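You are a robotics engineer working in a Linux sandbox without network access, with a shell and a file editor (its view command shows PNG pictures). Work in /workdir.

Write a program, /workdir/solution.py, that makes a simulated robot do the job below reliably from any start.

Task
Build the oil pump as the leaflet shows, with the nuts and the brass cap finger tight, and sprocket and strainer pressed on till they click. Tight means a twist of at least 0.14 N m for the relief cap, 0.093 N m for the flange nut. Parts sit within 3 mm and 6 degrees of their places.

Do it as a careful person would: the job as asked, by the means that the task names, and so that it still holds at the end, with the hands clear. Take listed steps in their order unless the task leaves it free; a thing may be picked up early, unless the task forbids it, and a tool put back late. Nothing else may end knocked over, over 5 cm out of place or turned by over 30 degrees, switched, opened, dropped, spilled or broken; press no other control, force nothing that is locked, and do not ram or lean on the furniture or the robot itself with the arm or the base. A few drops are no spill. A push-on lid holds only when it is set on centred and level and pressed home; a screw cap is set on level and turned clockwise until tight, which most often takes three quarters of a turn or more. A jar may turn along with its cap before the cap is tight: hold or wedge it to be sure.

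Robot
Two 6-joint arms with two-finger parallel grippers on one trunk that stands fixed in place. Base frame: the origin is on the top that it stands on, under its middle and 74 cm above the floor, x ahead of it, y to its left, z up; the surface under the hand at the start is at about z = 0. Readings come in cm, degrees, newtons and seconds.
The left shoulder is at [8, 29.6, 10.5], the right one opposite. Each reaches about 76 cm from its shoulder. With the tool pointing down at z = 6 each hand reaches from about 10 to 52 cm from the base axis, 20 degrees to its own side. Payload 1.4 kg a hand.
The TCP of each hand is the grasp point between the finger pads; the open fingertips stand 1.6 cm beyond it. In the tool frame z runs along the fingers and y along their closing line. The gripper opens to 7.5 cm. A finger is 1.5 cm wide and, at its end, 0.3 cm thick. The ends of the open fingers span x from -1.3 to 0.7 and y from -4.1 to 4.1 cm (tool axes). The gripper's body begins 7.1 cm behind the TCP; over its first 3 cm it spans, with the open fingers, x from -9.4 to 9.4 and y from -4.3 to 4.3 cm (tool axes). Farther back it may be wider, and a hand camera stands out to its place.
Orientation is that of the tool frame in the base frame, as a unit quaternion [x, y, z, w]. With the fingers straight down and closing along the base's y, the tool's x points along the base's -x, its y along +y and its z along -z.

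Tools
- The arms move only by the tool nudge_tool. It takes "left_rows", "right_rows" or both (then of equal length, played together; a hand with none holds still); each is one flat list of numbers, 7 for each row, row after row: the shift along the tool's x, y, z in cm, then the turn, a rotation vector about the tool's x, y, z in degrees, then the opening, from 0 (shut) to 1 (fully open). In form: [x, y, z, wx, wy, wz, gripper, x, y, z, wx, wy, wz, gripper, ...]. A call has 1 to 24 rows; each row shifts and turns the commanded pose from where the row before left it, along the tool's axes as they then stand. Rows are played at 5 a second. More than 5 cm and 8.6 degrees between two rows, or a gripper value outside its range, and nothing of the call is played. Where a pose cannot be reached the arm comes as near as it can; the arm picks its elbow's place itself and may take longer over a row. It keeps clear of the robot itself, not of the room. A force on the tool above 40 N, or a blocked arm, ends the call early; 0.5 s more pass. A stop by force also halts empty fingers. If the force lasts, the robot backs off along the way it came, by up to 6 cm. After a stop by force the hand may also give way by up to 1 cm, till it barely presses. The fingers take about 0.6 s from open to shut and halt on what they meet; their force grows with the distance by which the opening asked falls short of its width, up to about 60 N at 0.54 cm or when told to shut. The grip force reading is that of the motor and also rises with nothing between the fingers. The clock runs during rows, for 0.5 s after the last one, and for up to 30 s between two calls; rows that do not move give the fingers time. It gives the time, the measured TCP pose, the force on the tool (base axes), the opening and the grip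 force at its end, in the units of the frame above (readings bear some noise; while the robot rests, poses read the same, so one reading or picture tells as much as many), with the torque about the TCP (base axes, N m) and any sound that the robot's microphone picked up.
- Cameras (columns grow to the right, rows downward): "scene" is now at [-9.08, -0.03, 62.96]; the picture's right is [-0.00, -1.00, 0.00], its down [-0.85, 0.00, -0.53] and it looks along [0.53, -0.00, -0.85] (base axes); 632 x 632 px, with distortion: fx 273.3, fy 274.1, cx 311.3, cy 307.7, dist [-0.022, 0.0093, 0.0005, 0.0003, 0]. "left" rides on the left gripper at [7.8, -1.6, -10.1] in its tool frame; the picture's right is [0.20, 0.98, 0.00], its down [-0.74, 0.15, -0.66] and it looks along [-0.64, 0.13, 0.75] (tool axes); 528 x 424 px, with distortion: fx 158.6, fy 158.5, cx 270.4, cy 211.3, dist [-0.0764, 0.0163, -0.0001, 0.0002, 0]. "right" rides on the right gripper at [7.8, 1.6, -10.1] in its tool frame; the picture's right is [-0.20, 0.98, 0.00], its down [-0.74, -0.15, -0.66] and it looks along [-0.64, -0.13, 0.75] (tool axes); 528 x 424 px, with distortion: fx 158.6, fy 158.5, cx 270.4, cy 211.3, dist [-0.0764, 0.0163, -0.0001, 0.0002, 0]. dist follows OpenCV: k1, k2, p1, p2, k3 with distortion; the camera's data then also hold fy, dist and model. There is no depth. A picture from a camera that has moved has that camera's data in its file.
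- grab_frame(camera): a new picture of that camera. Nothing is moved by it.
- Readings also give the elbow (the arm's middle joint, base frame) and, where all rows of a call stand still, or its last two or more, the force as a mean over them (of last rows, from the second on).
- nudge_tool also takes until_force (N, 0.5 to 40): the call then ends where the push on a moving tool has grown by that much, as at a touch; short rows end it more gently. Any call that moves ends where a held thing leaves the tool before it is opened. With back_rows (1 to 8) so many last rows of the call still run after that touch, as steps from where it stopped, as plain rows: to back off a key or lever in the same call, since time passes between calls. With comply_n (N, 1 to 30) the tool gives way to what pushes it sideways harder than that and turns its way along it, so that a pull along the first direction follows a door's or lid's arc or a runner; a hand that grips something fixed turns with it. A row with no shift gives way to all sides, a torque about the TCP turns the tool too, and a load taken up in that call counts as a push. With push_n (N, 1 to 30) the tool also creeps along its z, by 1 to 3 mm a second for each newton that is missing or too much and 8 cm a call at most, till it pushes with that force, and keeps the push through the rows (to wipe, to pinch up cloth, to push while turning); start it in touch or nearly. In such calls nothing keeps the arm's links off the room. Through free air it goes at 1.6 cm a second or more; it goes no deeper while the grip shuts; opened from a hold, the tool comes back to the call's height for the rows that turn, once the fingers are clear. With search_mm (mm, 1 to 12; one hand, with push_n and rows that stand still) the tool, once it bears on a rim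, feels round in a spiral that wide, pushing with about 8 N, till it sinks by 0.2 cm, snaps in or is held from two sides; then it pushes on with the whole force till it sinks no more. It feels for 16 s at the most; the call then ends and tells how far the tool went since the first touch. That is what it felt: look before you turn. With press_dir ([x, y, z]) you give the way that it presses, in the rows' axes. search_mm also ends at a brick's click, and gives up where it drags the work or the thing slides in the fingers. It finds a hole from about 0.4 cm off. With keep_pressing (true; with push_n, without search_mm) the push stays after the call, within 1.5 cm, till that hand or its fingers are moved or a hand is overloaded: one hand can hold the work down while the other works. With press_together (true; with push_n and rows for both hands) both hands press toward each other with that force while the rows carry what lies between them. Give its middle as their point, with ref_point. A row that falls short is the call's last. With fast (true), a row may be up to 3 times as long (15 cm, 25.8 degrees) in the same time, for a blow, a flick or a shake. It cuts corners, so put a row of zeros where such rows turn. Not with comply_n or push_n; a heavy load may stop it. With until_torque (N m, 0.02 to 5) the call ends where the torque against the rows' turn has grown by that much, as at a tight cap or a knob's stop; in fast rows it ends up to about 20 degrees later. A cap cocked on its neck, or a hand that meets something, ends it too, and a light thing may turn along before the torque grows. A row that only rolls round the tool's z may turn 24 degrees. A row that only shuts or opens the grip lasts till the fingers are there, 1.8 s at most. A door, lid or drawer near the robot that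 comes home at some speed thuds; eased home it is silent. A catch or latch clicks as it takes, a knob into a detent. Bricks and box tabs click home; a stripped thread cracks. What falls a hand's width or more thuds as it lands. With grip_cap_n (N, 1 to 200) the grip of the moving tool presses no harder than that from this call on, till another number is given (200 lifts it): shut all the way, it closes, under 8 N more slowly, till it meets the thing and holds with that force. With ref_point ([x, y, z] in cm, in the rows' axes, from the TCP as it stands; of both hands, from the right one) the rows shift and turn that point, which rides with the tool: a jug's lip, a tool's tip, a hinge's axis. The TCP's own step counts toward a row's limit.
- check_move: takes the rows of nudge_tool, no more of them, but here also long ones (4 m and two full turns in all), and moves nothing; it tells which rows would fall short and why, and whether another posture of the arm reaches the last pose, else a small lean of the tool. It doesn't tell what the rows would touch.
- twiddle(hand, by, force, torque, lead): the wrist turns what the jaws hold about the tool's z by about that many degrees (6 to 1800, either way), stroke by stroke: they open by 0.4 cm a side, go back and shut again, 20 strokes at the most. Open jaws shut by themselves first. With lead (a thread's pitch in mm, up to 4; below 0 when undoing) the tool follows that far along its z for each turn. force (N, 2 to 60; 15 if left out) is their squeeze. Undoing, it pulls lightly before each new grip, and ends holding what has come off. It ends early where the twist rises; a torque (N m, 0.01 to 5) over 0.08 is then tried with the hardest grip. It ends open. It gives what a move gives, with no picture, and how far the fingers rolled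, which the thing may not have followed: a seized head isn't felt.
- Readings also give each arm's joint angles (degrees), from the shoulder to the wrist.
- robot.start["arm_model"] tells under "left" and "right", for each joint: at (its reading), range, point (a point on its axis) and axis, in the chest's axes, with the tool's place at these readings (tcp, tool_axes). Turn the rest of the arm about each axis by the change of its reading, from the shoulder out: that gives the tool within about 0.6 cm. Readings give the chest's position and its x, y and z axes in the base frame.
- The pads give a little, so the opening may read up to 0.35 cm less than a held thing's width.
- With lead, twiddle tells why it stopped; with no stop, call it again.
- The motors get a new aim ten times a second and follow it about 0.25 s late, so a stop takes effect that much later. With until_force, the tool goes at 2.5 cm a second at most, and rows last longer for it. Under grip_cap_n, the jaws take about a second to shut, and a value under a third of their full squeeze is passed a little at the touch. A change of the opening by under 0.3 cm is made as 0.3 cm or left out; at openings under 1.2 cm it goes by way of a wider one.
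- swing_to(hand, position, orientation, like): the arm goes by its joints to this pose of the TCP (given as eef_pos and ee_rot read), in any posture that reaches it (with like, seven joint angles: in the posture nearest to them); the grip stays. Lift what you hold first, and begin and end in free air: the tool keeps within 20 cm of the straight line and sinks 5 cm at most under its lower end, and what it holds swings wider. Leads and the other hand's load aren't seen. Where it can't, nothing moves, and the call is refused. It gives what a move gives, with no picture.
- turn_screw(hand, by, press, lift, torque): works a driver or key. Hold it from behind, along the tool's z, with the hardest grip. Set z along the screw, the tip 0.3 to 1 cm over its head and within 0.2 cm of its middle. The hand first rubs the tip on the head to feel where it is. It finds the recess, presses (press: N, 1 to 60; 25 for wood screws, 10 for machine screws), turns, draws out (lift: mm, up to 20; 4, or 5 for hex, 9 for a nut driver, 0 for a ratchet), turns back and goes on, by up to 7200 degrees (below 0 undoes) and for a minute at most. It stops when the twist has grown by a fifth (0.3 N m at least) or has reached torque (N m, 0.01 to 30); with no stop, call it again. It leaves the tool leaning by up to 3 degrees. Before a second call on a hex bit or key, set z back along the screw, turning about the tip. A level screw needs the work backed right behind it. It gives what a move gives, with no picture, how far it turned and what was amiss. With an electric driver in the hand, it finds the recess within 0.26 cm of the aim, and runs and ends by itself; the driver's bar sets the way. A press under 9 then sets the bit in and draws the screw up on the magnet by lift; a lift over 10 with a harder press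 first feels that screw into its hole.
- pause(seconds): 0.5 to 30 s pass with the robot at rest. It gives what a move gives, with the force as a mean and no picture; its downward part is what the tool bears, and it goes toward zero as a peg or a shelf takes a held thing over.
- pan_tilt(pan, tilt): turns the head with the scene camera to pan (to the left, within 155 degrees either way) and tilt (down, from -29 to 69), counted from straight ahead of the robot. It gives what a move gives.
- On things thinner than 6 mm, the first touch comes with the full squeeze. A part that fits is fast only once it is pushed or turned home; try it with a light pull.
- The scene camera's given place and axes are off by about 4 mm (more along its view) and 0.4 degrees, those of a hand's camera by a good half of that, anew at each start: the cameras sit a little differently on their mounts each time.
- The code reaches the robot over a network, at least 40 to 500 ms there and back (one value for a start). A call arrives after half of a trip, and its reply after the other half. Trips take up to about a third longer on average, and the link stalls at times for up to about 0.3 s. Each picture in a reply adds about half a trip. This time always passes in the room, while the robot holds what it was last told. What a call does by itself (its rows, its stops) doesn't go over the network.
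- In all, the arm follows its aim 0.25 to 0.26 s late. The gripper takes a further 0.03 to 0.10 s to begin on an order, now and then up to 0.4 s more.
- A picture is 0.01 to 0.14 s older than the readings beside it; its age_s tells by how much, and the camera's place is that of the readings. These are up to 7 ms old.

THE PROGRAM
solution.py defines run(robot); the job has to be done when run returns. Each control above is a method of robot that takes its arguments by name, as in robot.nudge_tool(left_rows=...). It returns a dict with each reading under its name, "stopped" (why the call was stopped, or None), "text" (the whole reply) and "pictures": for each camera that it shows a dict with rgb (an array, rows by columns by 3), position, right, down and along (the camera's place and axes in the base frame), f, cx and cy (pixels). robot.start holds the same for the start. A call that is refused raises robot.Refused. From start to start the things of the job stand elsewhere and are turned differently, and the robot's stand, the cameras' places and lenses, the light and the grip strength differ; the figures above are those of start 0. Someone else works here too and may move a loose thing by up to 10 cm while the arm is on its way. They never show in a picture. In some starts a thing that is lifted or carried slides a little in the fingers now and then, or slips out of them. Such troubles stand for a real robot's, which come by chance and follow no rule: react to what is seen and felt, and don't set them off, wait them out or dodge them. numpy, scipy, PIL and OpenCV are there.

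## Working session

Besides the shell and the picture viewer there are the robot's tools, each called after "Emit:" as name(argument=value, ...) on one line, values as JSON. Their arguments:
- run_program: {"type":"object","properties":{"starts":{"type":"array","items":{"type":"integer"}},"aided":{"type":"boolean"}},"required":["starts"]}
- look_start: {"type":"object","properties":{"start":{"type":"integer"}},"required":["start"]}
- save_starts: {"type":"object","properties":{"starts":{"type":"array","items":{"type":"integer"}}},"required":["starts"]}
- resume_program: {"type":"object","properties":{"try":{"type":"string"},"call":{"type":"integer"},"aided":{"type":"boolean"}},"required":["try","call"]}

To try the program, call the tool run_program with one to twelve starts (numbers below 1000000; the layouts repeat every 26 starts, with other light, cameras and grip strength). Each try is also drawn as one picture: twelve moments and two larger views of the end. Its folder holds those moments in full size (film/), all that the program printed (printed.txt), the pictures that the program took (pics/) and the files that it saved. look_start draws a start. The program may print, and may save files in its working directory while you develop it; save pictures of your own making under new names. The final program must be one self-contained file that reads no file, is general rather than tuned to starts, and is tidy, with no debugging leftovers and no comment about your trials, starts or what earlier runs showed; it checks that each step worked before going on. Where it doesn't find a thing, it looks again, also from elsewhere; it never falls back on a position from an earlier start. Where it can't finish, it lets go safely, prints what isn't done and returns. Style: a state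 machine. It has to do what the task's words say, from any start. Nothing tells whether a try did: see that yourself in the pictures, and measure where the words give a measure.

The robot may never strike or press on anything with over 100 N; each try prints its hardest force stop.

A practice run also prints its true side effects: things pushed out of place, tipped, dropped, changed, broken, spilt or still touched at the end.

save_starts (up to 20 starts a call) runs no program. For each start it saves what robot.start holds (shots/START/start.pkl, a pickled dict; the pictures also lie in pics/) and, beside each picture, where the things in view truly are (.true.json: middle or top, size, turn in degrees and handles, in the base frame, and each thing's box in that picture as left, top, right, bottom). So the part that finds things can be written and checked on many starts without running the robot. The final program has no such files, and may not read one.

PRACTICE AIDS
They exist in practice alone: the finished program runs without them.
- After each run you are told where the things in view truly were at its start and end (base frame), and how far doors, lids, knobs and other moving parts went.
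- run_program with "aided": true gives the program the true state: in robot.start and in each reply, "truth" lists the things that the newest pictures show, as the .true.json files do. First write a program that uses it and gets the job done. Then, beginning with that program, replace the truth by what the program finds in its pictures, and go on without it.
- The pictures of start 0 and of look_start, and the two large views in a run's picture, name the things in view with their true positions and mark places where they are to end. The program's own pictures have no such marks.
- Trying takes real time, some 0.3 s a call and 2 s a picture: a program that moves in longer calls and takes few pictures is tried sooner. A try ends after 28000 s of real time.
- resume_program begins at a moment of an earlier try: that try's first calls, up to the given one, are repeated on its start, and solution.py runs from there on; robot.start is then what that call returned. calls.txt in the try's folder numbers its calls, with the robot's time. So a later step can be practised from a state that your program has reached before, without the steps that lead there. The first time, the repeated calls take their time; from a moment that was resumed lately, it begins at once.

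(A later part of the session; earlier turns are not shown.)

```bash
cd /workdir && cat src/p35_kinds.py src/p5_find.py
```

```text
# ---------------------------------------------------------------------------
# The parts: where each may be gripped, and where it belongs
# ---------------------------------------------------------------------------

ALL_ROUND = tuple(range(0, 360, 15))
FLATS, CORNERS = ALL_ROUND[::4], ALL_ROUND[2::4]
FIRST_TURN = 75


@dataclass
class Hold:
    """A place to grip a part: its height and width there, how well it serves, and from which sides."""
    height: float
    width: float
    merit: float = 0.0
    sides: tuple = ALL_ROUND
    offset: float = 0.0


GREY, BRASS, RED = range(3)


@dataclass(eq=False)
class Kind:
    """A kind of part, with the tilts at which it can lie.

    It looks the same after each turn by period, or after any turn if that is 0. A grip that leans
    away from its axis by more than lean is not sure to stand a push.
    """
    name: str
    solid: Solid
    period: float
    tilts: tuple
    holds: tuple
    colour: int = GREY
    squeeze: float = 60.0
    lean: float = 30.0

    @cached_property
    def resting_poses(self):
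        """For each tilt, poses of all headings with the part's middle over the origin."""
        groups = []
        for tilt in self.tilts:
            headings = np.arange(0, 360 if tilt % 180 else self.period or 1, 12)
            poses = turn_z(headings) @ turn_y(tilt) @ turn_z(self.period / 2) @ shift(-self.solid.middle)
            groups.append(shift(0, 0, -apply(poses[0], self.solid.corners)[:, 2].min()) @ poses)
        return groups


LONG = Kind("long shaft gear", LONG_GEAR, 36, (0, 90, 109), (Hold(5.3, 1.4), Hold(6.6, 1.0, -0.5), Hold(2.4, 3.7, -3)), lean=40)
SHORT = Kind("short shaft gear", SHORT_GEAR, 36, (0, 49, 90, 133), (Hold(4.35, 1.4), Hold(2.9, 3.7, -3)))
LID = Kind("pump cover", COVER, 360, (0, 180), tuple(Hold(1.65, 2.35, -abs(x), (0, 180), x) for x in (0, 1.2, -1.2)))
FLANGE_NUT = Kind("flange nut", NUT, 60, (0, 100, 180), (Hold(0.98, 1.29, 0, FLATS), Hold(0.98, 1.49, -4, CORNERS)), BRASS, 40)
RELIEF_PISTON = Kind("relief piston", PISTON, 0, (0, 90), (Hold(3.7, 0.6), Hold(1.5, 1.36, -2)))
RELIEF_SPRING = Kind("relief spring", SPRING, 0, (0, 90), (Hold(2.1, 1.2), Hold(1.3, 1.2, -1)), RED, 20)
RELIEF_CAP = Kind("relief cap", CAP, 60, (0, 90, 180), (Hold(1.9, 2.63, 0, FLATS), Hold(1.9, 3.04, -4, CORNERS)), BRASS)
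DRIVE = Kind("drive sprocket", SPROCKET, 20, (0, 180), (Hold(1.1, 2.16),), lean=40)
FILTER = Kind("oil strainer", STRAINER, 0, (76, 88, 180), (Hold(6.95, 4.8), Hold(3.4, 1.6, -2)), lean=55)
KINDS = (LONG, SHORT, LID, FLANGE_NUT, RELIEF_PISTON, RELIEF_SPRING, RELIEF_CAP, DRIVE, FILTER)


@dataclass(eq=False)
class Step:
    """A step of the leaflet.

    With its foot above clear the part touches nothing, below mouth it is guided, and at rest it
    needs a click or turning to get home. force is the most that it is pushed with (N). A thread
    has a pitch (cm) and is turned till its twist has grown by torque (N m).
    """
    kind: Kind
    place: tuple
    clear: float
    mouth: float
    rest: float
    home: float
    force: float = 8.0
    clicks: bool = False
    pitch: float = 0.0
    torque: float = 0.0

    @property
    def deep(self):
        """With its foot below this, the part may be let go of."""
        return self.rest + np.clip(self.mouth - self.rest - 0.25, 0.22, 0.6)

    @property
    def stations(self):
        """The poses beside its seat, in the seat's frame, that the part has to be brought to."""
        return shift(0, 0, self.clear + 0.8 - self.home), turn_z(-FIRST_TURN * bool(self.pitch))


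STEPS = (Step(LONG, SHAFTS[0], 4.8, 3.4, 1.2, 1.2, 14),
         Step(SHORT, SHAFTS[1], 4.8, 3.4, 1.2, 1.2, 14),
         Step(LID, (0, 0), 8.6, 7.0, 4.8, 4.8, 14),
         *(Step(FLANGE_NUT, stud, 6.95, 6.95, 6.35, 5.6, pitch=0.125, torque=0.2) for stud in STUDS),
         Step(RELIEF_PISTON, VALVE, 5.57, 5.57, 2.6, 2.6, 26),
         Step(RELIEF_SPRING, VALVE, 6.8, 6.8, 4.6, 4.6, 5),
         Step(RELIEF_CAP, VALVE, 7.3, 5.7, 5.5, 4.83, pitch=0.15, torque=0.3),
         Step(DRIVE, SHAFTS[0], 8.6, 8.6, 7.2, 7.1, 34, clicks=True),
         Step(FILTER, PORT, 4.8, 4.8, 3.45, 3.3, 34, clicks=True))


@dataclass(eq=False)
class Thing:
    """Something on the bench, which the arms keep leeway from; while it is carried, its pose is in the tool frame."""
    solid: Solid
    pose: np.ndarray
    kind: Kind = None
    support: float = 1.0
    certain: bool = True
    leeway: float = 0.0

    @property
    def middle(self):
        return apply(self.pose, self.solid.middle)

    @property
    def shape(self):
        return self.solid, self.pose

    def balls(self):
        points = self.solid.points[np.linspace(0, len(self.solid.points) - 1, 40).astype(int)]
        return np.c_[apply(self.pose, points), np.zeros(len(points))]
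# ---------------------------------------------------------------------------
# Finding things in pictures
# ---------------------------------------------------------------------------

CHANCE_SUPPORT, CERTAIN_SUPPORT, CERTAIN_LEAD = 0.3, 0.47, 18
PART_LEVEL, INSPECTED_RADIUS = 1.2, 3.5
COLOURED = (LEAFLET, NUT, CAP, SPRING)
DBG = []


def patches(mask, least):
    """The outlines, in pixels, of the connected patches of a mask."""
    outlines, _ = cv2.findContours(mask.astype(np.uint8), cv2.RETR_LIST, cv2.CHAIN_APPROX_NONE)
    return [outline[:, 0] for outline in outlines if -cv2.contourArea(outline, oriented=True) > least]


def best_fit(solid, poses, view, doubt, pivot=None, others=(), tries=3000):
    """The best fit of a solid near any of some poses."""
    fits = [fit(solid, start, [view], doubt, pivot, others, expected=pose)
            for pose in poses for start in search(solid, pose, view, doubt, pivot, others, tries, 1 + tries // 1000)]
    return max(fits, key=lambda found: found.support, default=None)


def find_body(view):
    """The pump body's pose, starting from its blue plate, which may show in two pieces."""
    pieces = [view.on_level(outline, PLATE_TOP)[:, :2].astype(np.float32)
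              for outline in patches(view.colours[..., 1] < -0.5, 30)]
    plates = []
    for pair in itertools.combinations_with_replacement([p for p in pieces if np.abs(p).max() < 90], 2):
        middle, sides, angle = cv2.minAreaRect(np.vstack(pair))
        plate = shift(*middle, 0) @ turn_z(angle + 90 * (sides[0] < sides[1]))
        plates.append((length(np.subtract((max(sides), min(sides)), PLATE_SIZE)), plate))
    poses = [plate @ turn_z(angle) @ shift(-PLATE_MIDDLE[0], -PLATE_MIDDLE[1], 0)
             for misfit, plate in sorted(plates, key=lambda entry: entry[0])[:2] if misfit < 4 for angle in (0, 180)]
    found = best_fit(BODY, poses, view, (0.8, 0.8, 0.01, 0.01, 0.01, 4))
    return found.pose if found and found.support > 0.5 else None


def find_leaflet(view, body):
    """The pose of the leaflet: a light sheet somewhere behind the pump, with darker things all round it."""
    greyer, _, lighter = np.moveaxis(view.colours, -1, 0)
    votes = cv2.blur(np.where((greyer > 0.05) & (lighter > -0.1), 1, -1).astype(np.float32) * view.usable, (5, 5))
    foot, head = (ring[:2] for ring in LEAFLET_SHEET.rings())
    across, up = (share[:, None] for share in combinations(*[np.r_[-0.06, np.linspace(0.04, 0.96, 14), 1.06]] * 2))
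    points = foot[0] + across * (foot[1] - foot[0]) + up * (head[0] - foot[0])
    weights = np.where(np.maximum(np.abs(across - 0.5), np.abs(up - 0.5)) < 0.5, 1, -2)
    x, y, heading = combinations(np.arange(-20, 21, 1.5), np.arange(6, 30, 1.5), np.arange(-20, 21, 4))
    poses = body @ shift(x, y, 0) @ turn_z(heading)
    best = np.argmax(view.sample(view.project(apply(poses, points)), votes) @ weights)
    found = best_fit(LEAFLET, [poses[best]], view, (1.0, 1.0, 0.6, 0.4, 0.4, 3), others=[(BODY, body)])
    foot = view.on_level([view.project(found.pose[:3, 3])], 0)[0]
    return shift(foot) @ turn_z(bearing(found.pose[:3, 0])) if found.support > 0.65 else None


def resting_pivot(solid, pose):
    """A level frame in the middle of a part; if the part lies, x runs along it."""
    return shift(apply(pose, solid.middle)) @ turn_z(bearing(pose[:3, 2]))


def resting_doubt(kind, pose, place, heading):
    if 20 < tilt_of(pose) < 160:
        return covariance((place, place, 0.12, 3, 4, heading))
    return covariance((place, place, 0.06, 0.3, 0.3, heading if kind.period else 0.1))


def landings(view, pixel, kind, pose, shapes):
    """The shifts that take a resting pose along the line of sight through a pixel onto the bench or onto a shape."""
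    middle = apply(pose, kind.solid.middle)
    heights = np.arange(0, PLATE_TOP + 0.2 if kind.colour == GREY else STUD_TOP + 0.2, 0.1)
    feet = view.on_level([pixel], heights[:, None] + middle[2]) - middle[2] * UP
    sunk = np.any([solid.contains(apply(inverse(place), feet + 0.05 * UP)) for solid, place in shapes], 0)
    borne = np.any([solid.contains(apply(inverse(place), feet - 0.06 * UP)) for solid, place in shapes], 0)
    return shift(feet[(heights == 0) | (borne & ~sunk)] - middle * (1, 1, 0))


def nudged(view, solid, pose, pixels):
    """A pose, moved on its level so that the solid moves by some pixels in the view."""
    middle = apply(pose, solid.middle)
    return shift(view.on_level([view.project(middle) + pixels], middle[2])[0] - middle) @ pose


def match_silhouette(view, solid, pose, votes, centre):
    """The greatest sum of votes, which lie round a centre, under a solid's silhouette, and the pose that gives it."""
    polygons = view.polygons(solid, pose) or [np.zeros((1, 1, 2), np.int32)]
    left, top, wide, high = cv2.boundingRect(np.vstack(polygons))
    if max(wide, high) > len(votes):
        return 0.0, pose
    template = np.zeros((high, wide), np.float32)
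    for polygon in polygons:
        cv2.fillConvexPoly(template, polygon - (left, top), 1)
    skip = np.maximum((len(votes) - np.array([wide, high])) // 2 - len(votes) // 6, 0)
    sums = cv2.matchTemplate(votes[skip[1]:len(votes) - skip[1], skip[0]:len(votes) - skip[0]], template, cv2.TM_CCORR)
    _, best, _, place = cv2.minMaxLoc(sums)
    return best, nudged(view, solid, pose, centre - len(votes) // 2 + skip + place - (left, top))


def centred(view, solid, pose, centre):
    pixels = view.project(apply(pose, solid.corners))
    return nudged(view, solid, pose, centre - (pixels.min(0) + pixels.max(0)) / 2)


def guesses(view, blob, unseen, kinds, shapes):
    """Kinds and poses whose silhouette is like a blob of pixels, each with how like it is, up to 1."""
    left, top, wide, high = cv2.boundingRect(blob.astype(np.uint8))
    centre, size = np.array([left + wide // 2, top + high // 2]), max(wide, high) * 3 // 2 + 6
    found = []
    for kind in kinds:
        own = blob & (view.foreground == kind.colour)
        if np.sum(~grown(~own, 1)) < 0.1 * blob.sum():
            continue
        votes = np.where(own, 1, np.where(unseen | (view.foreground >= 0), -0.1, -1)).astype(np.float32)
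        votes = cv2.getRectSubPix(votes, (2 * size + 1,) * 2, centre.astype(float))
        for poses in (landing @ group for group in kind.resting_poses
                      for landing in landings(view, centre, kind, group[0], shapes)):
            matches = [match_silhouette(view, kind.solid, centred(view, kind.solid, pose, centre), votes, centre)
                       for pose in poses]
            least = 0.75 * max(total for total, _ in matches)
            sums, poses = zip(*(match_silhouette(view, kind.solid, pose, votes, centre) if total > least else (total, pose)
                                for total, pose in matches))
            picked = []
            for k in np.argsort(sums)[::-1]:
                if sums[k] > 0.88 * max(sums) and all(abs(wrap(k - other, len(sums))) > 1 for other in picked):
                    picked.append(k)
            found += [(sums[k] / own.sum(), kind, poses[k]) for k in picked[:8]]
    best = max((guess[0] for guess in found), default=0)
    return [guess for guess in found if guess[0] > 0.7 * best > 0]


def share_hidden(view, unseen, solid, pose):
    silhouette = view.covered_by([(solid, pose)])
    return np.sum(silhouette & unseen) / (silhouette.sum() + 1)


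def identify(views, blob, unseen, kinds, shapes):
    """The part that best explains a blob in the first view and the edges there in all of them, or None."""
    options = [(-np.inf, None)]
    for likeness, kind, pose in guesses(views[0], blob, unseen, kinds, shapes):
        solid, pivot = kind.solid, resting_pivot(kind.solid, pose)
        first = best_fit(solid, [pose], views[0], resting_doubt(kind, pose, 0.15 + solid.radius / 20, 8), pivot, shapes, 1000)
        fits = [first] + [best_fit(solid, [first.pose], view, resting_doubt(kind, pose, 0.2, 2), pivot, shapes, 300)
                          for view in views[1:] if first.support > CHANCE_SUPPORT]
        count = sum(found.count for found in fits)
        support = sum(found.support * found.count for found in fits) / (count + 1)
        merit = likeness ** 2 * (support - CHANCE_SUPPORT) * count * solid.spacing
        DBG.append((kind.name, round(float(tilt_of(pose))), round(float(likeness), 2), [round(f.support, 2) for f in fits], count, round(float(merit), 1)))
        if count > 20 and support > 0.45 - 0.2 * likeness + min(share_hidden(views[0], unseen, solid, first.pose) / 2, 0.2):
            options.append((merit * (1.0 if round(tilt_of(pose)) == kind.tilts[0] else 0.9),
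                            Thing(solid, first.pose, kind, support, support > CERTAIN_SUPPORT)))
    return max(options, key=lambda option: option[0])[1]


def tell_gears_apart(views, gear, kinds, shapes):
    """Which gear it is and which way round it lies: only the lengths of the shaft's ends tell."""
    flipped = gear.pose @ shift(0, 0, GEAR_WHEEL.low + GEAR_WHEEL.high) @ turn_x(180)
    twins = [(kind, pose) for kind in (LONG, SHORT) for pose in (gear.pose, flipped)
             if kind in kinds and min(abs(tilt_of(pose) - tilt) for tilt in kind.tilts) < 22]
    if len(twins) < 2:
        return gear
    pivot, scores = resting_pivot(*gear.shape), np.zeros(len(twins))
    for view in views:
        seen = best_fit(gear.solid, [gear.pose], view, resting_doubt(gear.kind, gear.pose, 0.2, 2), pivot, shapes, 1000)
        fits = [fit(kind.solid, seen.pose @ inverse(gear.pose) @ pose, [view], (0.1, 0.1, 0.1, 2, 2, 2), pivot, shapes,
                    (2, 1.5, 1.5)) for kind, pose in twins]
        votes = np.where(view.foreground >= 0, 1, -1) * ~blind_spots(view, shapes, 0.3)
        pixel_area = length(view.eye - gear.middle) ** 2 / np.prod(view.focal)
        scores += [(found.support - CERTAIN_SUPPORT) * found.count
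                   + 5 * pixel_area * votes[view.covered_by([(kind.solid, found.pose)])].sum()
                   for (kind, _), found in zip(twins, fits)]
    kind, pose = twins[scores.argmax()]
    return Thing(kind.solid, pose, kind, gear.support, gear.certain and np.diff(np.sort(scores))[-1] > CERTAIN_LEAD)


def hidden_by(view, shapes, margin):
    """The pixels that show some shapes or come within a margin of them."""
    nudges = shift(*circle(margin, corners=4).T, 0)
    return grown(view.covered_by([(solid, nudge @ pose) for solid, pose in shapes for nudge in nudges]), 2)


def blind_spots(view, fixtures, margin):
    """The pixels in which no loose part would stand out; before grey things brass and red ones do."""
    body = next(pose for solid, pose in fixtures if solid is BODY)
    warmer = cv2.GaussianBlur(view.colours[..., 1], (0, 0), 1)
    grey = [(BODY_BUT_BLUE if solid is BODY else solid, pose) for solid, pose in fixtures if solid not in COLOURED]
    return ((view.usable == 0) | np.any(np.abs(apply(inverse(body), view.places(0))[..., :2]) > BENCH_TOP, -1)
            | hidden_by(view, [(solid, pose) for solid, pose in fixtures if solid in COLOURED], margin)
            | hidden_by(view, grey, margin) & ~grown(warmer > 0.65, 1)
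            | hidden_by(view, [(BODY, body)], margin) & grown(warmer < -0.27, 1))


def blobs(view, unseen):
    """Yields the blobs that stand out from the bench and have the size of parts, each with its place."""
    mask = grown(~grown(unseen | (view.foreground < 0), 1), 1)
    _, labels, stats, centres = cv2.connectedComponentsWithStats(mask.astype(np.uint8))
    for label in 1 + np.argsort(-stats[1:, cv2.CC_STAT_AREA]):
        place = view.on_level([centres[label]], PART_LEVEL)[0]
        distance, depth = length(place - view.eye), (place - view.eye) @ view.pose[:3, 2]
        if 1.2 < stats[label, cv2.CC_STAT_AREA] * depth ** 3 / distance / np.prod(view.focal) < 250:
            yield labels == label, place


def blob_at(view, unseen, place):
    """The largest blob that reaches to near a place, or None."""
    near = np.linalg.norm(view.places(PART_LEVEL)[..., :2] - place[:2], axis=-1) < INSPECTED_RADIUS
    return next((blob for blob, _ in blobs(view, unseen) if np.any(blob & near)), None)


def find_parts(views, place, kinds, fixtures):
    """The parts that lie near a place, going by the blobs in the first of the views."""
    parts, shapes = [], list(fixtures)
    unseen = blind_spots(views[0], shapes, 0.3)
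    for _ in range(6):
        blob = blob_at(views[0], unseen, place)
        if blob is None:
            break
        DBG.append(None)
        part = identify(views, blob, unseen, kinds, shapes)
        if part:
            parts.append(tell_gears_apart(views, part, kinds, shapes) if part.kind in (LONG, SHORT) else part)
            shapes.append(parts[-1].shape)
            blob = grown(views[0].covered_by(shapes[-1:]), 4)
        unseen |= blob
    return parts
```

```bash
cd /workdir && cat tr bad mk.sh; cat dev/trace.py; cat lib.py | head -120; ls runs/027_start98 runs/027_start103
```

```text
#!/bin/bash
# tr RUN FROM TO [exclude-regex]
awk -F'[][ ]' -v a=$2 -v b=$3 '$2>=a && $2<=b' /workdir/runs/$1/trace.txt | grep -Ev "${4:-^$}|== (SEARCH|INSPECT|RECOVER)|(left|right) \[\]$" | sed -E 's/\.0([], ])/\1/g; s/, /,/g; s/ +/ /g; s/^\[([0-9]+) [0-9]+\]/\1/; s/(shaft gear|relief |flange |pump |drive |oil )//g; s/SETBACK Setback//; s/([[,( -])0\./\1./g'"; s/'//g" | cut -c1-${W:-170}
#!/bin/bash
cd /workdir; for d in runs/$1_start*; do r=$(basename $d); echo "-- $r"; W=${W:-170} ./tr $r 0 9000 | grep '!!\|STOP\|SHORT\|REFUSED\|Traceback\|SLIDE\|REGRIP\|BARRED' | grep -v "STOP stopped" | head -${N:-10}; done
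#!/bin/bash
# mk.sh extra-files... : builds solution.py from src/p*.py plus dev files
cd /workdir
python3 - "$@" <<'P'
import sys,glob
s='\n\n\n'.join(open(f).read().strip('\n') for f in sorted(glob.glob('src/p[0-9]*.py'))+sys.argv[1:])+'\n'
open('solution.py','w').write(s); compile(s,'solution.py','exec'); print(s.count('\n'),'lines')
P
import pickle as _pickle, time as _time, traceback as _tb
np.set_printoptions(suppress=True, linewidth=200)
_TR = open('trace.txt', 'w')
def _f(x):
    if isinstance(x, (np.ndarray, float, np.floating)): return np.round(np.asarray(x, float), 2).tolist()
    return x
def P(*a): print(f'[{len(REC.log)-1} {REC.t:.0f}]', *map(_f, a), flush=True, file=_TR)
class Recorder:
    def __init__(s, robot):
        s.r = robot; s.start = robot.start; s.Refused = robot.Refused; s.log = []; s.t = 0; s.truth = []; globals()['REC'] = s; s.keep('start', {}, robot.start)
    def keep(s, name, kw, o):
        pics = {c: {k: v for k, v in p.items() if k != 'rgb'} for c, p in (o.get('pictures') or {}).items()}
        s.log.append((name, kw, {k: v for k, v in o.items() if k != 'pictures'}, pics))
        s.t = o.get('t', s.t)
        if 'truth' in o: s.truth = o['truth']
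        if o.get('heard'): P('HEARD', o['heard'])
        if o.get('stopped') and 'torque grew' not in o['stopped']: P('STOP', o['stopped'][:110])
        for k in o:
            if 'out of reach' in k: P('SHORT', k[:5], o[k], o[k.split()[0]+'_joint angles'])
        return o
    def __getattr__(s, name):
        def call(**kw):
            try: o = getattr(s.r, name)(**kw)
            except s.Refused as e:
                s.log.append((name, kw, {'refused': str(e)}, {})); P('REFUSED', name, str(e)[:150]); raise
            return s.keep(name, kw, o)
        return call
def _wrap(cls, name, after=None, before=None):
    old = getattr(cls, name)
    def new(*a, **k):
        pre = before(*a, **k) if before else None
        r = old(*a, **k)
        if after: after(r, pre, *a, **k)
        return r
    setattr(cls, name, new)
def _tru(kind, near):
    ts = [t for t in REC.truth if t['name'] == kind.name]
    if not ts: return ''
    t = min(ts, key=lambda t: length(np.subtract(t['centre'], near))); return ('T', t['centre'], t['yaw'], t['tilt'])
def _state(name):
    old = getattr(Job, name)
    def new(j):
        P('==', name.upper(), j.step.kind.name if j.to_do else '')
        try: r = old(j)
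        except Exception as e:
            P('!! SETBACK', type(e).__name__, str(e)[:150], [f'{x.name}:{x.lineno}' for x in _tb.extract_tb(e.__traceback__) if x.name != 'new'][1:]); raise
        if name == 'inspect':
            g = j.grasp; P('  grasp', g.arm.name, 'lean', float(180-tilt_of(g.tool)), 'w', g.width, g.opening, 'merit', g.merit, 'q', g.arm.joints_at(j.thing.pose @ g.tool).round(), g.arm.joints_at(g.target @ g.tool).round(), 'to', g.target[:3, 3])
        if name == 'get_ready': P('  body', j.bench.body.pose[:2, 3], bearing(j.bench.body.pose[:3, 0]), [a.errors[:11].round(1).tolist() for a in j.bench.arms])
        return r
    setattr(Job, name, new)
for _s in State:
    if _s is not State.DONE: _state(_s.name.lower())
_FITS = []
_fit0 = fit
def fit(*a, **k):
    r = _fit0(*a, **k); _FITS.append(round(r.support, 2)); return r
def _F(arm): return np.r_[arm.readings[arm.name+'_contact_force'], arm.readings[arm.name+'_ft_torque'][2]]
_mark = lambda *a, **k: len(_FITS)
_wrap(Lookout, 'inspect', lambda r, _, s, p, arms, k: P('  inspect', p[:2].round(), r[0] and r[0].name, [(t.kind.name, _f(t.middle), round(float(tilt_of(t.pose))), round(t.support, 2)) for t in r[1]]))
_wrap(Arm, 'take_bearings', lambda r, pre, a, *x: (not r or length(difference(pre[0], a.pose)[:3]) > .15) and P('   bearings', r, _FITS[pre[1]:], difference(pre[0], a.pose)), lambda a, *x: (a.pose, _mark()))
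_wrap(Fitter, 'take', lambda r, pre, s, t, g: P('  took', _FITS[pre:], g.arm.width, 'slip', (t.pose @ g.tool)[:3, 3]), _mark)
_wrap(Fitter, 'look_at_load', lambda r, pre, s, a, v: P('   inhand', _FITS[pre[1]:], a.width, straying(shift(pad_point(.25)), a.load.pose @ inverse(pre[0]) @ shift(pad_point(.25)))), lambda s, a, v: (a.load.pose, _mark()))
_wrap(Fitter, 'lower', lambda r, pre, s, a, p, *x: P('   lowered', pre, '->', difference(p, a.load_pose), _F(a)), lambda s, a, p, *x: difference(p, a.load_pose)[:3])
_wrap(Fitter, 'find_load', lambda r, pre, s, a: len(_FITS)-pre[1]>12 and P('   TWOVIEW', _FITS[-14:], straying(PADS, a.load.pose @ inverse(pre[0]) @ PADS), apply(a.load_pose, a.load.solid.middle), _tru(a.load.kind, a.pose[:3, 3])), lambda s, a: (a.load.pose, _mark()))
_wrap(Arm, 'is_allowed', lambda r, _, a, *x: r or P('   BARRED', a.name, a.barred[-1].round(), REC.log[-1][2]['text'][20:130]))
_wrap(Fitter, 'seen_foot', lambda r, _, s, a: P('   height', r[2], length((r-JOB.seat[:3, 3])[:2]), a.load_pose[2, 3], _tru(a.load.kind, a.pose[:3, 3])))
_wrap(Arm, 'bear_down', lambda r, _, a, p, F: P('    bear', F, a.load_pose[2, 3] if a.load else a.pose[2, 3], _F(a)))
_wrap(Fitter, 'see_seated', lambda r, pre, s, a, t, *x: P('   seated', _FITS[pre:][-4:], r and (r.count, _f(r.pose[2, 3]), _f(straying(t.pose, r.pose))), _tru(t.kind, t.middle)), _mark)
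_wrap(Fitter, 'start_thread', lambda r, pre, s, a: P('   thread', r, [(l[2][a.name+'_eef_pos'][2], l[2][a.name+'_contact_force'][2]) for l in REC.log[pre:]]), lambda *a: len(REC.log))
_wrap(Fitter, 'slide', lambda r, pre, s, t, g: P('   slid', pre, t.middle, _tru(t.kind, t.middle)), lambda s, t, g: t.middle)
_mv0 = Arm.move
def _mv(a, *p, **k):
    if 'until_torque' not in k: return _mv0(a, *p, **k)
    w, f0, T, st = a.width, _F(a)[3], a.pose, 'STOP'
    try: _mv0(a, *p, **k); st = ''
    finally: P('   stroke', 'fast' if 'fast' in k else 'slow', st.lower(), round(difference(T, a.pose)[5]), 'w', w, a.width, 'tq', f0, _F(a), difference(a.goal, a.pose)[:3])
Arm.move = _mv
LOOKS = []
def _sn(solid): return next(k for k, v in globals().items() if v is solid)
def _note(v, _, a):
    b = JOB.bench; fr = [f.name for f in _tb.extract_stack() if f.name not in ('new', '_note', 'look')][-2:]
    LOOKS.append(dict(call=len(REC.log)-1, pic=sum(bool(l[3]) for l in REC.log)-1, arm=a.name, width=a.width, mount=a.mount, pose=v.pose, by=fr, todo=len(JOB.to_do), joints=a.joints,
        fixed=[(_sn(t.solid), t.pose) for t in b.fixed+b.feet], loose=[(_sn(t.solid), t.pose) for t in b.loose], load=a.load and (_sn(a.load.solid), a.load.pose)))
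_wrap(Arm, 'look', _note)
_wrap(Arm, 'take_bearings', lambda r, _, a, v, *x: LOOKS[-1].update(pose=v.pose, bearings=r))
def run(robot):
    robot = Recorder(robot); t0 = _time.time()
    try:
        globals()['JOB'] = Job(robot); JOB.run()
    except Exception: P(_tb.format_exc()); raise
    finally:
        _pickle.dump(robot.log, open('log.pkl', 'wb')); _pickle.dump(LOOKS, open('looks.pkl', 'wb')); P('END', _time.time()-t0, _time.process_time())
import glob
from tools import *
for f in sorted(glob.glob('/workdir/src/p[0-9]*.py')):
    exec(compile(open(f).read(),f,'exec'))
def draw(view,items,scale=3,margin=12,others=(),box=None,g=.7):
    px=[]
    for i,(s,T) in enumerate(items):
        o=Outline(view,s,T,[it for j,it in enumerate(items) if j!=i]+list(others)); px.append(o.place(T)[1])
    allp=np.vstack(px)
    H,W=view.rgb.shape[:2]
    if box is None:
        if len(allp)==0: allp=np.array([[0,0],[W,H]])
        lo=np.maximum(allp.min(0)-margin,0).astype(int);hi=np.minimum(allp.max(0)+margin,[W,H]).astype(int)
    else: lo,hi=np.maximum(np.array(box[:2]),0).astype(int),np.minimum(np.array(box[2:]),[W,H]).astype(int)
    if scale>20: scale=scale/max(hi-lo)
    im=cv2.resize(gam(view.rgb[lo[1]:hi[1],lo[0]:hi[0]],g),None,fx=scale,fy=scale,interpolation=cv2.INTER_CUBIC)
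    cols=[(255,0,0),(0,255,255),(255,255,0),(255,0,255),(0,255,0)]
    for i,p in enumerate(px):
        for u in (p-lo+.5)*scale-.5: cv2.circle(im,(int(round(u[0]*8)),int(round(u[1]*8))),6,cols[i%5],-1,cv2.LINE_AA,3)
    return im if H==632 else im[::-1,::-1].copy()
from scipy.spatial import cKDTree
def bundle(build,P,free,obs,rounds=(3,2,2,1.5,1.5),verbose=True):
    """obs: list of dict(view,pose,doubt,pivot,expected,others,key)"""
    P=dict(P)
    for reach in rounds:
        M={}
        for key in {k for o in obs for k in o.get('keys',[None])}:
            bb=(lambda p: build(p,key)) if key is not None else build
            S=bb(P);D=[]
            for k in free:
                S2=bb({**P,k:P[k]+.02})
                d,i=cKDTree(np.c_[S2.points,S2.along*2,S2.faces[0]*.2]).query(np.c_[S.points,S.along*2,S.faces[0]*.2])
                e=S2.points[i]-S.points;e-=S2.along[i]*np.sum(e*S2.along[i],1)[:,None];e/=.02
                e[np.linalg.norm(e,axis=1)>2]=0;D.append(e)
            M[key]=S,np.stack(D,-1)
        H=np.eye(len(free))*100;g=np.zeros(len(free));sup=[]
        for o in obs:
            vs=o.get('views') or [o['view']];SD=[M[k] for k in o.get('keys',[None]*len(vs))]
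            f=fit([x[0] for x in SD],o['pose'],vs,o['doubt'],o.get('pivot'),o.get('others',()),reaches=(reach+1,reach),expected=o['expected']);o['pose']=f.pose;o['support']=f.support;sup.append(f.support)
            ols=[(Outline(v,S,f.pose,o.get('others',())),D) for v,(S,D) in zip(vs,SD)];ols=[x for x in ols if len(x[0].index)>4]
            if not ols: continue
            pts,gain,way,w,DD=(np.concatenate(c) for c in zip(*[ol.measure(f.pose,reach)+(D[ol.index],) for ol,D in ols]))
            w=w/(1+(way/(.4*reach))**2)**2
            pv=o.get('pivot'); pv=shift(o['expected'][:3,3]) if pv is None else pv
            gl=gain@pv[:3,:3];A=np.c_[gl,np.radians(np.cross(apply(inverse(pv),pts),gl))];B=np.einsum('ni,nik->nk',gain@f.pose[:3,:3],DD)
            K=np.diag(1/np.square(o['doubt']));st=inverse(pv)@f.pose@inverse(o['expected'])@pv;st=np.r_[st[:3,3],turn_of(st)]
            Haa=A.T@(A*w[:,None])+K;Hab=A.T@(B*w[:,None])
            H+=B.T@(B*w[:,None])-Hab.T@np.linalg.solve(Haa,Hab);g+=B.T@(w*way)-Hab.T@np.linalg.solve(Haa,A.T@(w*way)-K@st)
        st=np.linalg.solve(H,g)
        for k,s in zip(free,st): P[k]=round(float(P[k]+np.clip(s,-.2,.2)),3)
        if verbose: print(reach,np.mean(sup).round(3),np.abs(st).max().round(3),end=' | ')
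    print()
    return P
def toolpose(o,h):
    T=shift(o[h+'_eef_pos']);T[:3,:3]=Rot.from_quat(o[h+'_ee_rot']).as_matrix();return T
def mount0(h):
    sg=1 if h=='right' else -1
    T=shift(7.8,1.6*sg,-10.1);r=unit([-.203*sg,.979,0]);a=unit([-.643,-.1333*sg,.7543]);T[:3,:3]=Rot.from_matrix(np.c_[r,np.cross(a,r),a]).as_matrix();return T
def calib_mount(h,V):
    vs=[];ss=[]
    for k,c,o in V:
        v=View(c);v.pose=mount0(h);v.usable[268:]=0;vs.append(v);ss.append(fingers(round(o[h+'_grip_width'],1)))
    f=fit(ss,np.eye(4),vs,[.17,.17,.17,.12,.12,.12],shift(v.eye),reaches=(6,5,3,2,1.5,1.5))
    return inverse(f.pose)@mount0(h)
def mask_own(v,M,w):
    keep=v.pose;v.pose=M;v.usable[258:]=0
    for sg in (-1,1):
        for k in range(3):
            P=[(x,sg*(w/2+y),z) for z,b,f,i,o in FINGER[k:k+2] for x in (b,f) for y in (i,o)]
            if k==0: P+=[(.7,sg*(w/2+y),-6.5) for y in (.3,2.5)]
            cv2.fillConvexPoly(v.usable,cv2.convexHull(np.round(v.project(np.array(P))).astype(np.int32)),0)
    v.usable=cv2.erode(v.usable,np.ones((3,3),np.uint8));v.pose=keep
def handview(k,c,o,M):
    v=View(c);v.pose=toolpose(o,k)@M[k];mask_own(v,M[k],o[k+'_grip_width']);return v
def survey_run(s): return ('008' if s<12 else '009' if s<24 else '010')+f'_start{s}'
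def all_truth(run):
    out=[]
    for n,kw,o,P in pickle.load(open(f'runs/{run}/log.pkl','rb')):
        for t in o.get('truth',[]):
            if not any(u['name']==t['name'] and length(np.subtract(u['centre'],t['centre']))<1 for u in out): out.append(t)
    return out
def closeups(run):
    out={}
    for n,rgb,pose,us,f,c,l,T in pickle.load(open(f'runs/{run}/close.pkl','rb')):
        v=View(dict(rgb=rgb,f=f[0],fy=f[1],cx=c[0]+.5,cy=c[1]+.5,dist=l,position=pose[:3,3],right=pose[:3,0],down=pose[:3,1],along=pose[:3,2]));v.usable=us
        out.setdefault(n,(T,[]))[1].append(v)
    return out
def lookat(v,p,rad,n=250,g=.7):
    a=unit(p-v.eye);r=unit(np.cross(a,UP));d=np.cross(a,r);u=np.linspace(-rad,rad,n)
    return gam(np.clip(v.sample(v.project(p+u[None,:,None]*r+u[:,None,None]*d),v.rgb,cv2.INTER_CUBIC),0,255),g)
def mkview(t):
    rgb,pose,us,f,c,l=t
    v=View(dict(rgb=rgb,f=f[0],fy=f[1],cx=c[0]+.5,cy=c[1]+.5,dist=l,position=pose[:3,3],right=pose[:3,0],down=pose[:3,1],along=pose[:3,2]));v.usable=us.copy();return v
def insp(d):
    B,l,o=pickle.load(open(d+'/insp.pkl','rb'));return B,l,[(mkview(v),a,p,t) for v,a,p,t in o]
@lru_cache(None)
def runlog(run): return pickle.load(open(f'/workdir/runs/{run}/log.pkl','rb'))
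@lru_cache(None)
def looks(run): return pickle.load(open(f'/workdir/runs/{run}/looks.pkl','rb'))
@lru_cache(None)
def picnums(run): return sorted({int(f.split('/')[-1].split('_')[0]) for f in glob.glob(f'/workdir/runs/{run}/pics/*.png')})
def look_at(run,call): return next(l for l in looks(run) if l['call']>=call)
def shp(items): return [(globals()[n],p) for n,p in items]
def view_of(run,l):
    p=dict(runlog(run)[l['call']][3][l['arm']],rgb=cv2.imread(f"/workdir/runs/{run}/pics/{picnums(run)[l['pic']]:03d}_{l['arm']}.png")[:,:,::-1].copy())
    class R:
        def grab_frame(s,camera): return {'pictures':{camera:p}}
    a=Arm(R(),{**runlog(run)[0][2],l['arm']+'_grip_width':l['width']},l['arm']);a.mount=l['mount'];v=a.look();v.pose=l['pose'];return v
def truth_at(run,call):
    return next(o['truth'] for n,k,o,p in runlog(run)[call::-1] if 'truth' in o)
def around(v,point,r=5,size=300,items=(),others=()):
    c=v.project(np.array(point,float));w=max(12,r*v.focal[0]/length(point-v.eye))*1.2
    return draw(v,list(items) or [(NUT,shift(500,0,0))],size,box=(*(c-w),*(c+w)),others=others)
@lru_cache(None)
def aims(run,h):
    L=runlog(run);side=SIDE[h];J=lambda o:Arm(None,o,h).joints;T=link_frames(side,J(L[0][2]))[6];out={}
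    for i,(n,k,o,p) in enumerate(L):
        if n=='nudge_tool' and h+'_rows' in k and 'text' in o:
            for r in np.reshape(k[h+'_rows'],(-1,7)): T=T@shift(r[:3])@turn(r[3:6])
            if o['stopped'] or 'out of reach' in o['text']: T=link_frames(side,J(o))[6]
runs/027_start103:
calls.txt
film.png
log.pkl
looks.pkl
printed.txt
solution.py
trace.txt

runs/027_start98:
calls.txt
film.png
log.pkl
looks.pkl
printed.txt
solution.py
trace.txt
```

```bash
cd /workdir && cat dev/fake.py; ls tmp/*.pkl | head -40; ls dev
```

```text
"""Offline run of the state machine with an ideal robot and perfect sight: tests planning and routes."""
import sys,os; os.environ['OMP_NUM_THREADS']=os.environ['OPENBLAS_NUM_THREADS']='1'; sys.path.insert(0,'/workdir')
import lib,time,traceback
from lib import *
KN={k.name:k for k in KINDS}
def layout(s):
    f=f'tmp/layout{s}.pkl'
    if not os.path.exists(f):
        V=views(survey_run(s));v=View(V[10][1]);o=V[10][2]
        for h in SIDE:
            a=Arm(None,o,h); v.leave_out(*a.balls_at(a.joints,7.5))
        B=find_body(v);L=find_leaflet(v,B);tr=[]
        for t in all_truth(survey_run(s)):
            if t['name'] in KN and sum(u['name']==t['name'] for u in tr)<(3 if 'nut' in t['name'] else 1): tr.append(t)
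        pickle.dump((B,L,tr),open(f,'wb'))
    return pickle.load(open(f,'rb'))
def true_thing(t,rng):
    k=KN[t['name']]; tilt=t['tilt'] if t['tilt']>5 else 0
    T=turn_z(t['yaw'] if not tilt else rng.uniform(0,360))@turn_y(tilt)@turn_z(k.period/2*(tilt>0))@shift(-k.solid.middle)
    return Thing(k.solid,shift(*t['centre'][:2],-apply(T,k.solid.corners)[:,2].min())@T,k)
class Robot:
    class Refused(Exception): pass
    def check_move(s,**k): return {'text':'every row is in reach'}
    def __init__(s,n): s.start=pickle.load(open(f'shots/{n}/start.pkl','rb'))
ROWS=[0];SLIDE=Fitter.slide
def play(a,path,options): a.aim=path[-1]; a.q=path[-1]; ROWS[0]+=len(path)+2
Arm._play=play;Arm.renew_aim=lambda a:None;Fitter.find_again=lambda *a:None
j0=Arm.joints.fget
Arm.joints=property(lambda a: a.q if hasattr(a,'q') else j0(a))
Arm.width=property(lambda a: a.opening if a.opening else getattr(a,'w',0))
def one(arg):
    s,seed,mod=arg; rng=np.random.default_rng(seed*100+s); B,L,tr=layout(s); out=[]; lib.print=lambda *a: out.append(' '.join(map(str,a)))
    job=Job(Robot(s)); b=job.bench; t0=time.time(); ROWS[0]=0
    for a in b.arms: a.errors[:11]+=rng.normal(size=11)*ERROR_SPREAD[:11]*(seed>0)
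    def ready(j):
        for a in b.arms: a.aim=a.q=PARKED
        b.body=Thing(BODY,B); b.fixed+=[b.body,Thing(LEAFLET,L,leeway=.7),*(Thing(r,B@p,leeway=.2) for r,p in RACKS)]; b.bounds.append(Thing(BACK_WALL,B))
        for t in tr:
            for i in range(200):
                u=dict(t)
                if mod: u['centre']=np.array(t['centre'])+rng.normal(size=3)*5
                if mod==2 and t['name'].split()[-1] in ('gear','piston','spring','cap') and rng.random()<.4: u['tilt']=rng.choice([x for x in KN[t['name']].tilts if 0<x<180])
                th=true_thing(u,rng)
                if b.room_at(th.balls()[:,:3]).min()>(1 if mod else 0) and b.in_workplace(th.middle) and (not mod or (min(length(th.middle-arm_root(x)) for x in (1,-1))<62 and apply(inverse(L),th.middle)[1]<5)): break
            b.loose.append(th)
        for a in b.arms:
            eyes=[]
            while len(eyes)<3 and job.lookout.face(b.body.middle,[a],eyes): eyes.append((a.pose@a.mount)[:3,3])
            d=[round(length(e-b.body.middle)) for e in eyes]
            if len(d)<3 or max(d)>25: out.append(f'{a.name} body views {d}')
        for th in list(b.loose): insp_(job.lookout,th.middle,b.arms)
        job.to_do=[st for i,st in enumerate(STEPS) if sum(x.kind is st.kind for x in STEPS[:i+1])<=sum(t.kind is st.kind for t in b.loose) and not (st.kind is SHORT and not any(t.kind is LONG for t in b.loose))]
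        return State.SEARCH
    def insp_(l,place,arms,kinds=()):
        arm=l.face(place,arms)
        if not arm: out.append(f'no view {place.round()}'); return None,[]
        l.face(place,[arm],[(arm.pose@arm.mount)[:3,3]])
        return arm,[t for t in b.loose if length(t.middle-place)<2]
    def take(f,t,g):
        a=g.arm;a.opening=g.opening;b.travel(a,backed_off(t.pose@g.tool));a.move(t.pose@g.tool);a.w=g.width;a.opening=0
        if g.merit<-3 or 180-tilt_of(g.tool)>t.kind.lean or g.target[2,3]<.1 or length(g.target[:2,3]-B[:2,3])>8: out.append(f"{t.kind.name.split()[-2 if 'gear' in t.kind.name else -1]} {t.middle[:2].round()} tilt {tilt_of(t.pose):.0f} {a.name[0]} m{g.merit:.1f} L{180-tilt_of(g.tool):.0f} {f'RELAY{tilt_of(g.target):.0f}' if length(g.target[:2,3]-B[:2,3])>8 else ''}")
        t.pose=inverse(g.tool);b.loose.remove(t);a.load=t;a.move(shift(0,0,2)@a.goal)
    def set_in(f,a,st,seat):
        b.travel(a,shift(0,0,st.clear+.8-st.home)@seat@inverse(a.load.pose));a.move(shift(0,0,st.rest-st.home)@seat@inverse(a.load.pose));a.move(shift(0,0,st.rest-st.home)@seat@st.stations[1]@inverse(a.load.pose));a.heard_click=True
    def screw(f,st,t,seat):
        g,lo,hi=choose_turning(b,t,seat);a=g.arm;a.opening=g.opening;lean=180-tilt_of(g.tool)
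        if hi-lo<130 or lean>16: out.append(f'screw span {hi-lo} lean {lean:.0f}')
        b.travel(a,shift(0,0,3)@seat@turn_z(hi-5)@g.tool);a.move(*(seat@turn_z(np.linspace(hi-5,lo+5,12))@g.tool));t.pose=seat;f.let_go(a,t,g.opening-.6);return g
    Job.get_ready=ready;Lookout.inspect=insp_;Lookout.search=lambda *a:None;Fitter.take=take;Fitter.set_in=set_in;Fitter.screw=screw
    Fitter.see_seated=lambda f,a,t,*x: Fit(x[0] if x else t.pose,1,100,None);Fitter.look_at_load=lambda *a:None;Arm.look=lambda a:None;Fitter.lower=lambda f,a,p,*x:a.move(p@inverse(a.load.pose))
    Arm.bear_down=lambda a,*x: None;Arm.settle=lambda *a,**k:None
    def slide(f,t,g): out.append(f'SLIDE {t.kind.name} {t.middle[:2].round()} by {(g.target-t.pose)[:2,3].round()} q{g.arm.joints_at(t.pose@g.tool).round()}');SLIDE(f,t,g)
    Fitter.slide=slide
    rec=Job.recover
    def recover(j):
        ts=[t for t in b.loose if j.to_do and t.kind is j.step.kind]
        if ts: out[-1]+=f' {ts[0].middle[:2].round()} tilt {tilt_of(ts[0].pose):.0f} room {b.room_at(ts[0].balls()[:,:3],ts[0]).min():.1f}'
        for a in b.arms: a.load=None;a.aim=a.q=PARKED
        if j.to_do and j.to_do.pop(0).kind is LONG: b.fixed.append(Thing(LONG_GEAR,B@shift(-1.6,0,1.2),LONG))
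        b.setbacks=0
        return State.SEARCH if j.to_do else State.DONE
    Job.recover=recover
    try: job.run()
    except Exception: out.append(traceback.format_exc())
    Job.recover=rec
    return f'{s}/{seed} B{B[:2,3].round()} n{len(tr)} {time.time()-t0:.0f}s {ROWS[0]//5}s: '+' | '.join(o for o in out if o!='The pump is built.').replace('Setback in ','!').replace('to be gripped where it was seen','')
if __name__=='__main__':
    from multiprocessing import Pool
    seed,mod=int(sys.argv[1]),int(sys.argv[2]); ss=[int(x) for x in sys.argv[3:]] or range(26)
    for r in Pool(2).imap(one,[(s,seed,mod) for s in ss]): print(r,flush=True)
tmp/ba.pkl
tmp/ba2.pkl
tmp/bad.pkl
tmp/bodies.pkl
tmp/cal.pkl
tmp/cal3.pkl
tmp/cal4.pkl
tmp/cal5.pkl
tmp/det.pkl
tmp/gp.pkl
tmp/gp2.pkl
tmp/ih3.pkl
tmp/lag.pkl
tmp/layout0.pkl
tmp/layout1.pkl
tmp/layout10.pkl
tmp/layout11.pkl
tmp/layout12.pkl
tmp/layout13.pkl
tmp/layout14.pkl
tmp/layout15.pkl
tmp/layout16.pkl
tmp/layout17.pkl
tmp/layout18.pkl
tmp/layout19.pkl
tmp/layout2.pkl
tmp/layout20.pkl
tmp/layout21.pkl
tmp/layout22.pkl
tmp/layout23.pkl
tmp/layout24.pkl
tmp/layout25.pkl
tmp/layout3.pkl
tmp/layout4.pkl
tmp/layout5.pkl
tmp/layout6.pkl
tmp/layout7.pkl
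tmp/layout8.pkl
tmp/layout9.pkl
tmp/sg.pkl
ba.py
ba2.py
c1.py
c2.py
c3.py
cal1.py
cal2.py
cal3.py
cal4.py
cal5.py
cal6.py
cal7.py
cal8.py
d1.py
d2.py
d3.py
d4.py
d5.py
d6.py
d7.py
drift.py
ends.py
err.py
ev.py
fake.py
fing.py
guard.py
guardfit.py
idf.py
ih.py
ih2.py
ih3.py
lag.py
leans.py
odd.py
only.py
parts.py
rec.py
replay.py
selfc.py
trace.py
tw.py
x1.py
x2.py
x3.py
x4.py
x5.py
x_cal.py
x_self.py
x_self2.py
xb.py
```

```bash
cd /workdir && W=230 ./tr 027_start98 0 9000 'bearings|stroke|seated|bear |inhand|height|lowered|thread' | tail -45; echo; W=260 ./tr 027_start103 0 9000 'bearings|stroke|seated|bear ' | tail -30
```

```text
583 == CHECK cover
594 inspect [23,-13] left [(nut,[22.83,-13.15,.53],0,.64)]
595 grasp left lean 7.5 w 1.29 3.09 merit 3.67 q [67,52,51,72,86,-19] [30,31,76,68,88,0] to [38.66,10.33,5.6]
595 == TAKE nut
605 took [.63,.63,.62,.63,.62] 1.22 slip [.01,-0,-.06]
605 == SET_IN nut
625 == LET_GO nut
628 == SCREW nut
716 == CHECK nut
726 inspect [37,-10] left [(nut,[36.79,-9.63,.52],0,.56)]
727 grasp left lean 22.5 w 1.29 3.09 merit 3.25 q [51,45,65,49,92,10] [36,32,75,53,91,6] to [42.12,2.71,5.6]
727 == TAKE nut
737 took [.52,.52,.52,.53,.53] 1.22 slip [.09,-0,.06]
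737 == SET_IN nut
759 == LET_GO nut
762 == SCREW nut
1014 == CHECK nut
1024 inspect [20,-3] left [(nut,[20.54,-3.11,.52],0,.57)]
1025 grasp left lean 7.5 w 1.29 3.09 merit 3.77 q [65,27,94,54,86,-14] [41,35,69,71,90,11] to [35.12,2.75,5.6]
1025 == TAKE nut
1035 took [.52,.54,.54,.53,.52] 1.22 slip [-.05,-0,-.05]
1035 == SET_IN nut
1057 == LET_GO nut
1060 == SCREW nut
1150 == CHECK nut
1177 inspect [36,19] left [(piston,[36.11,19.04,2.09],0,.37)]
1195 inspect [70,-46] right [(piston,[71.18,-49.46,.77],88,.39)]
1205 !!  there is no piston to be gripped where it was seen []
1232 !!  there is no piston to be gripped where it was seen []
1277 inspect [55,5] left [(strainer,[51.01,11.59,1.55],76,.64)]
1321 inspect [49,25] left [(sprocket,[49.03,24.59,.71],0,.48)]
1331 inspect [50,-20] right [(cap,[49.68,-20.09,1.43],0,.7)]
1341 inspect [51,12] left [(strainer,[51,11.56,1.59],76,.67)]
1351 inspect [45,-31] right [(spring,[45.46,-30.94,1.3],0,.79)]
1435 !!  the piston is not to be found []
1458 inspect [36,19] left [(piston,[36.02,19,2.1],0,.35)]
1474 !!  there is no piston to be gripped where it was seen []
1529 inspect [55,5] left [(strainer,[50.99,11.62,1.62],76,.62)]
1574 inspect [49,25] left [(sprocket,[48.99,24.61,.72],0,.49)]
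1582 inspect [51,12] left [(strainer,[51,11.56,1.57],76,.68)]
1592 inspect [50,-20] right [(cap,[49.65,-20.06,1.42],0,.7)]
1600 inspect [45,-31] right [(spring,[45.36,-30.95,1.3],0,.79)]
1684 !!  the piston is not to be found []
1687 == FINISH piston
1689 END 2869.87 379.11

0 == GET_READY long 
50 body [38.57,4.19] -135.1 [[.2,.1,-.1,.6,2,-.8,.3,.5,-.3,-.1,-.9],[-.2,-0,-.3,-2.7,-2.1,-.3,-.7,.2,-.4,0,-.8]]
62 inspect [48,-4] right [(strainer,[46.14,-3.08,2.19],82,.65)]
70 inspect [44,-9] right [(strainer,[46.1,-3.15,2.19],82,.67),(nut,[44.02,-9.11,.53],0,.69)]
78 inspect [41,-6] right [(nut,[43.95,-9.12,.53],0,.68)]
86 inspect [39,-12] right [(strainer,[45.77,-3.67,1.82],76,.54),(nut,[40.23,-12.11,.53],0,.65),(nut,[43.93,-9.16,.52],0,.62)]
94 inspect [25,-9] right [(spring,[25.04,-8.6,1.29],0,.74)]
102 inspect [21,10] right [(piston,[20.95,9.62,2.09],0,.59)]
110 inspect [30,14] right [(cap,[30.53,13.77,1.42],0,.74)]
120 inspect [46,26] left [(long ,[45.41,25.79,3.66],0,.76)]
128 inspect [56,33] left [(short ,[55.61,33.27,2.38],0,.75)]
136 inspect [58,36] left [(short ,[55.65,33.29,2.36],0,.75),(sprocket,[62.52,38.44,.7],0,.74)]
144 inspect [71,7] left [(cover,[72.62,7.44,1.09],0,.65)]
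154 inspect [1,-13] right [(nut,[1.17,-13.24,.53],0,.67)]
154 inspect [45,26] None []
154 !! SETBACK AttributeError NoneType object has no attribute shunned and no __dict__ for setting new attributes [plan:2315]
154 Traceback (most recent call last):
154 END 838.42 105.63
```

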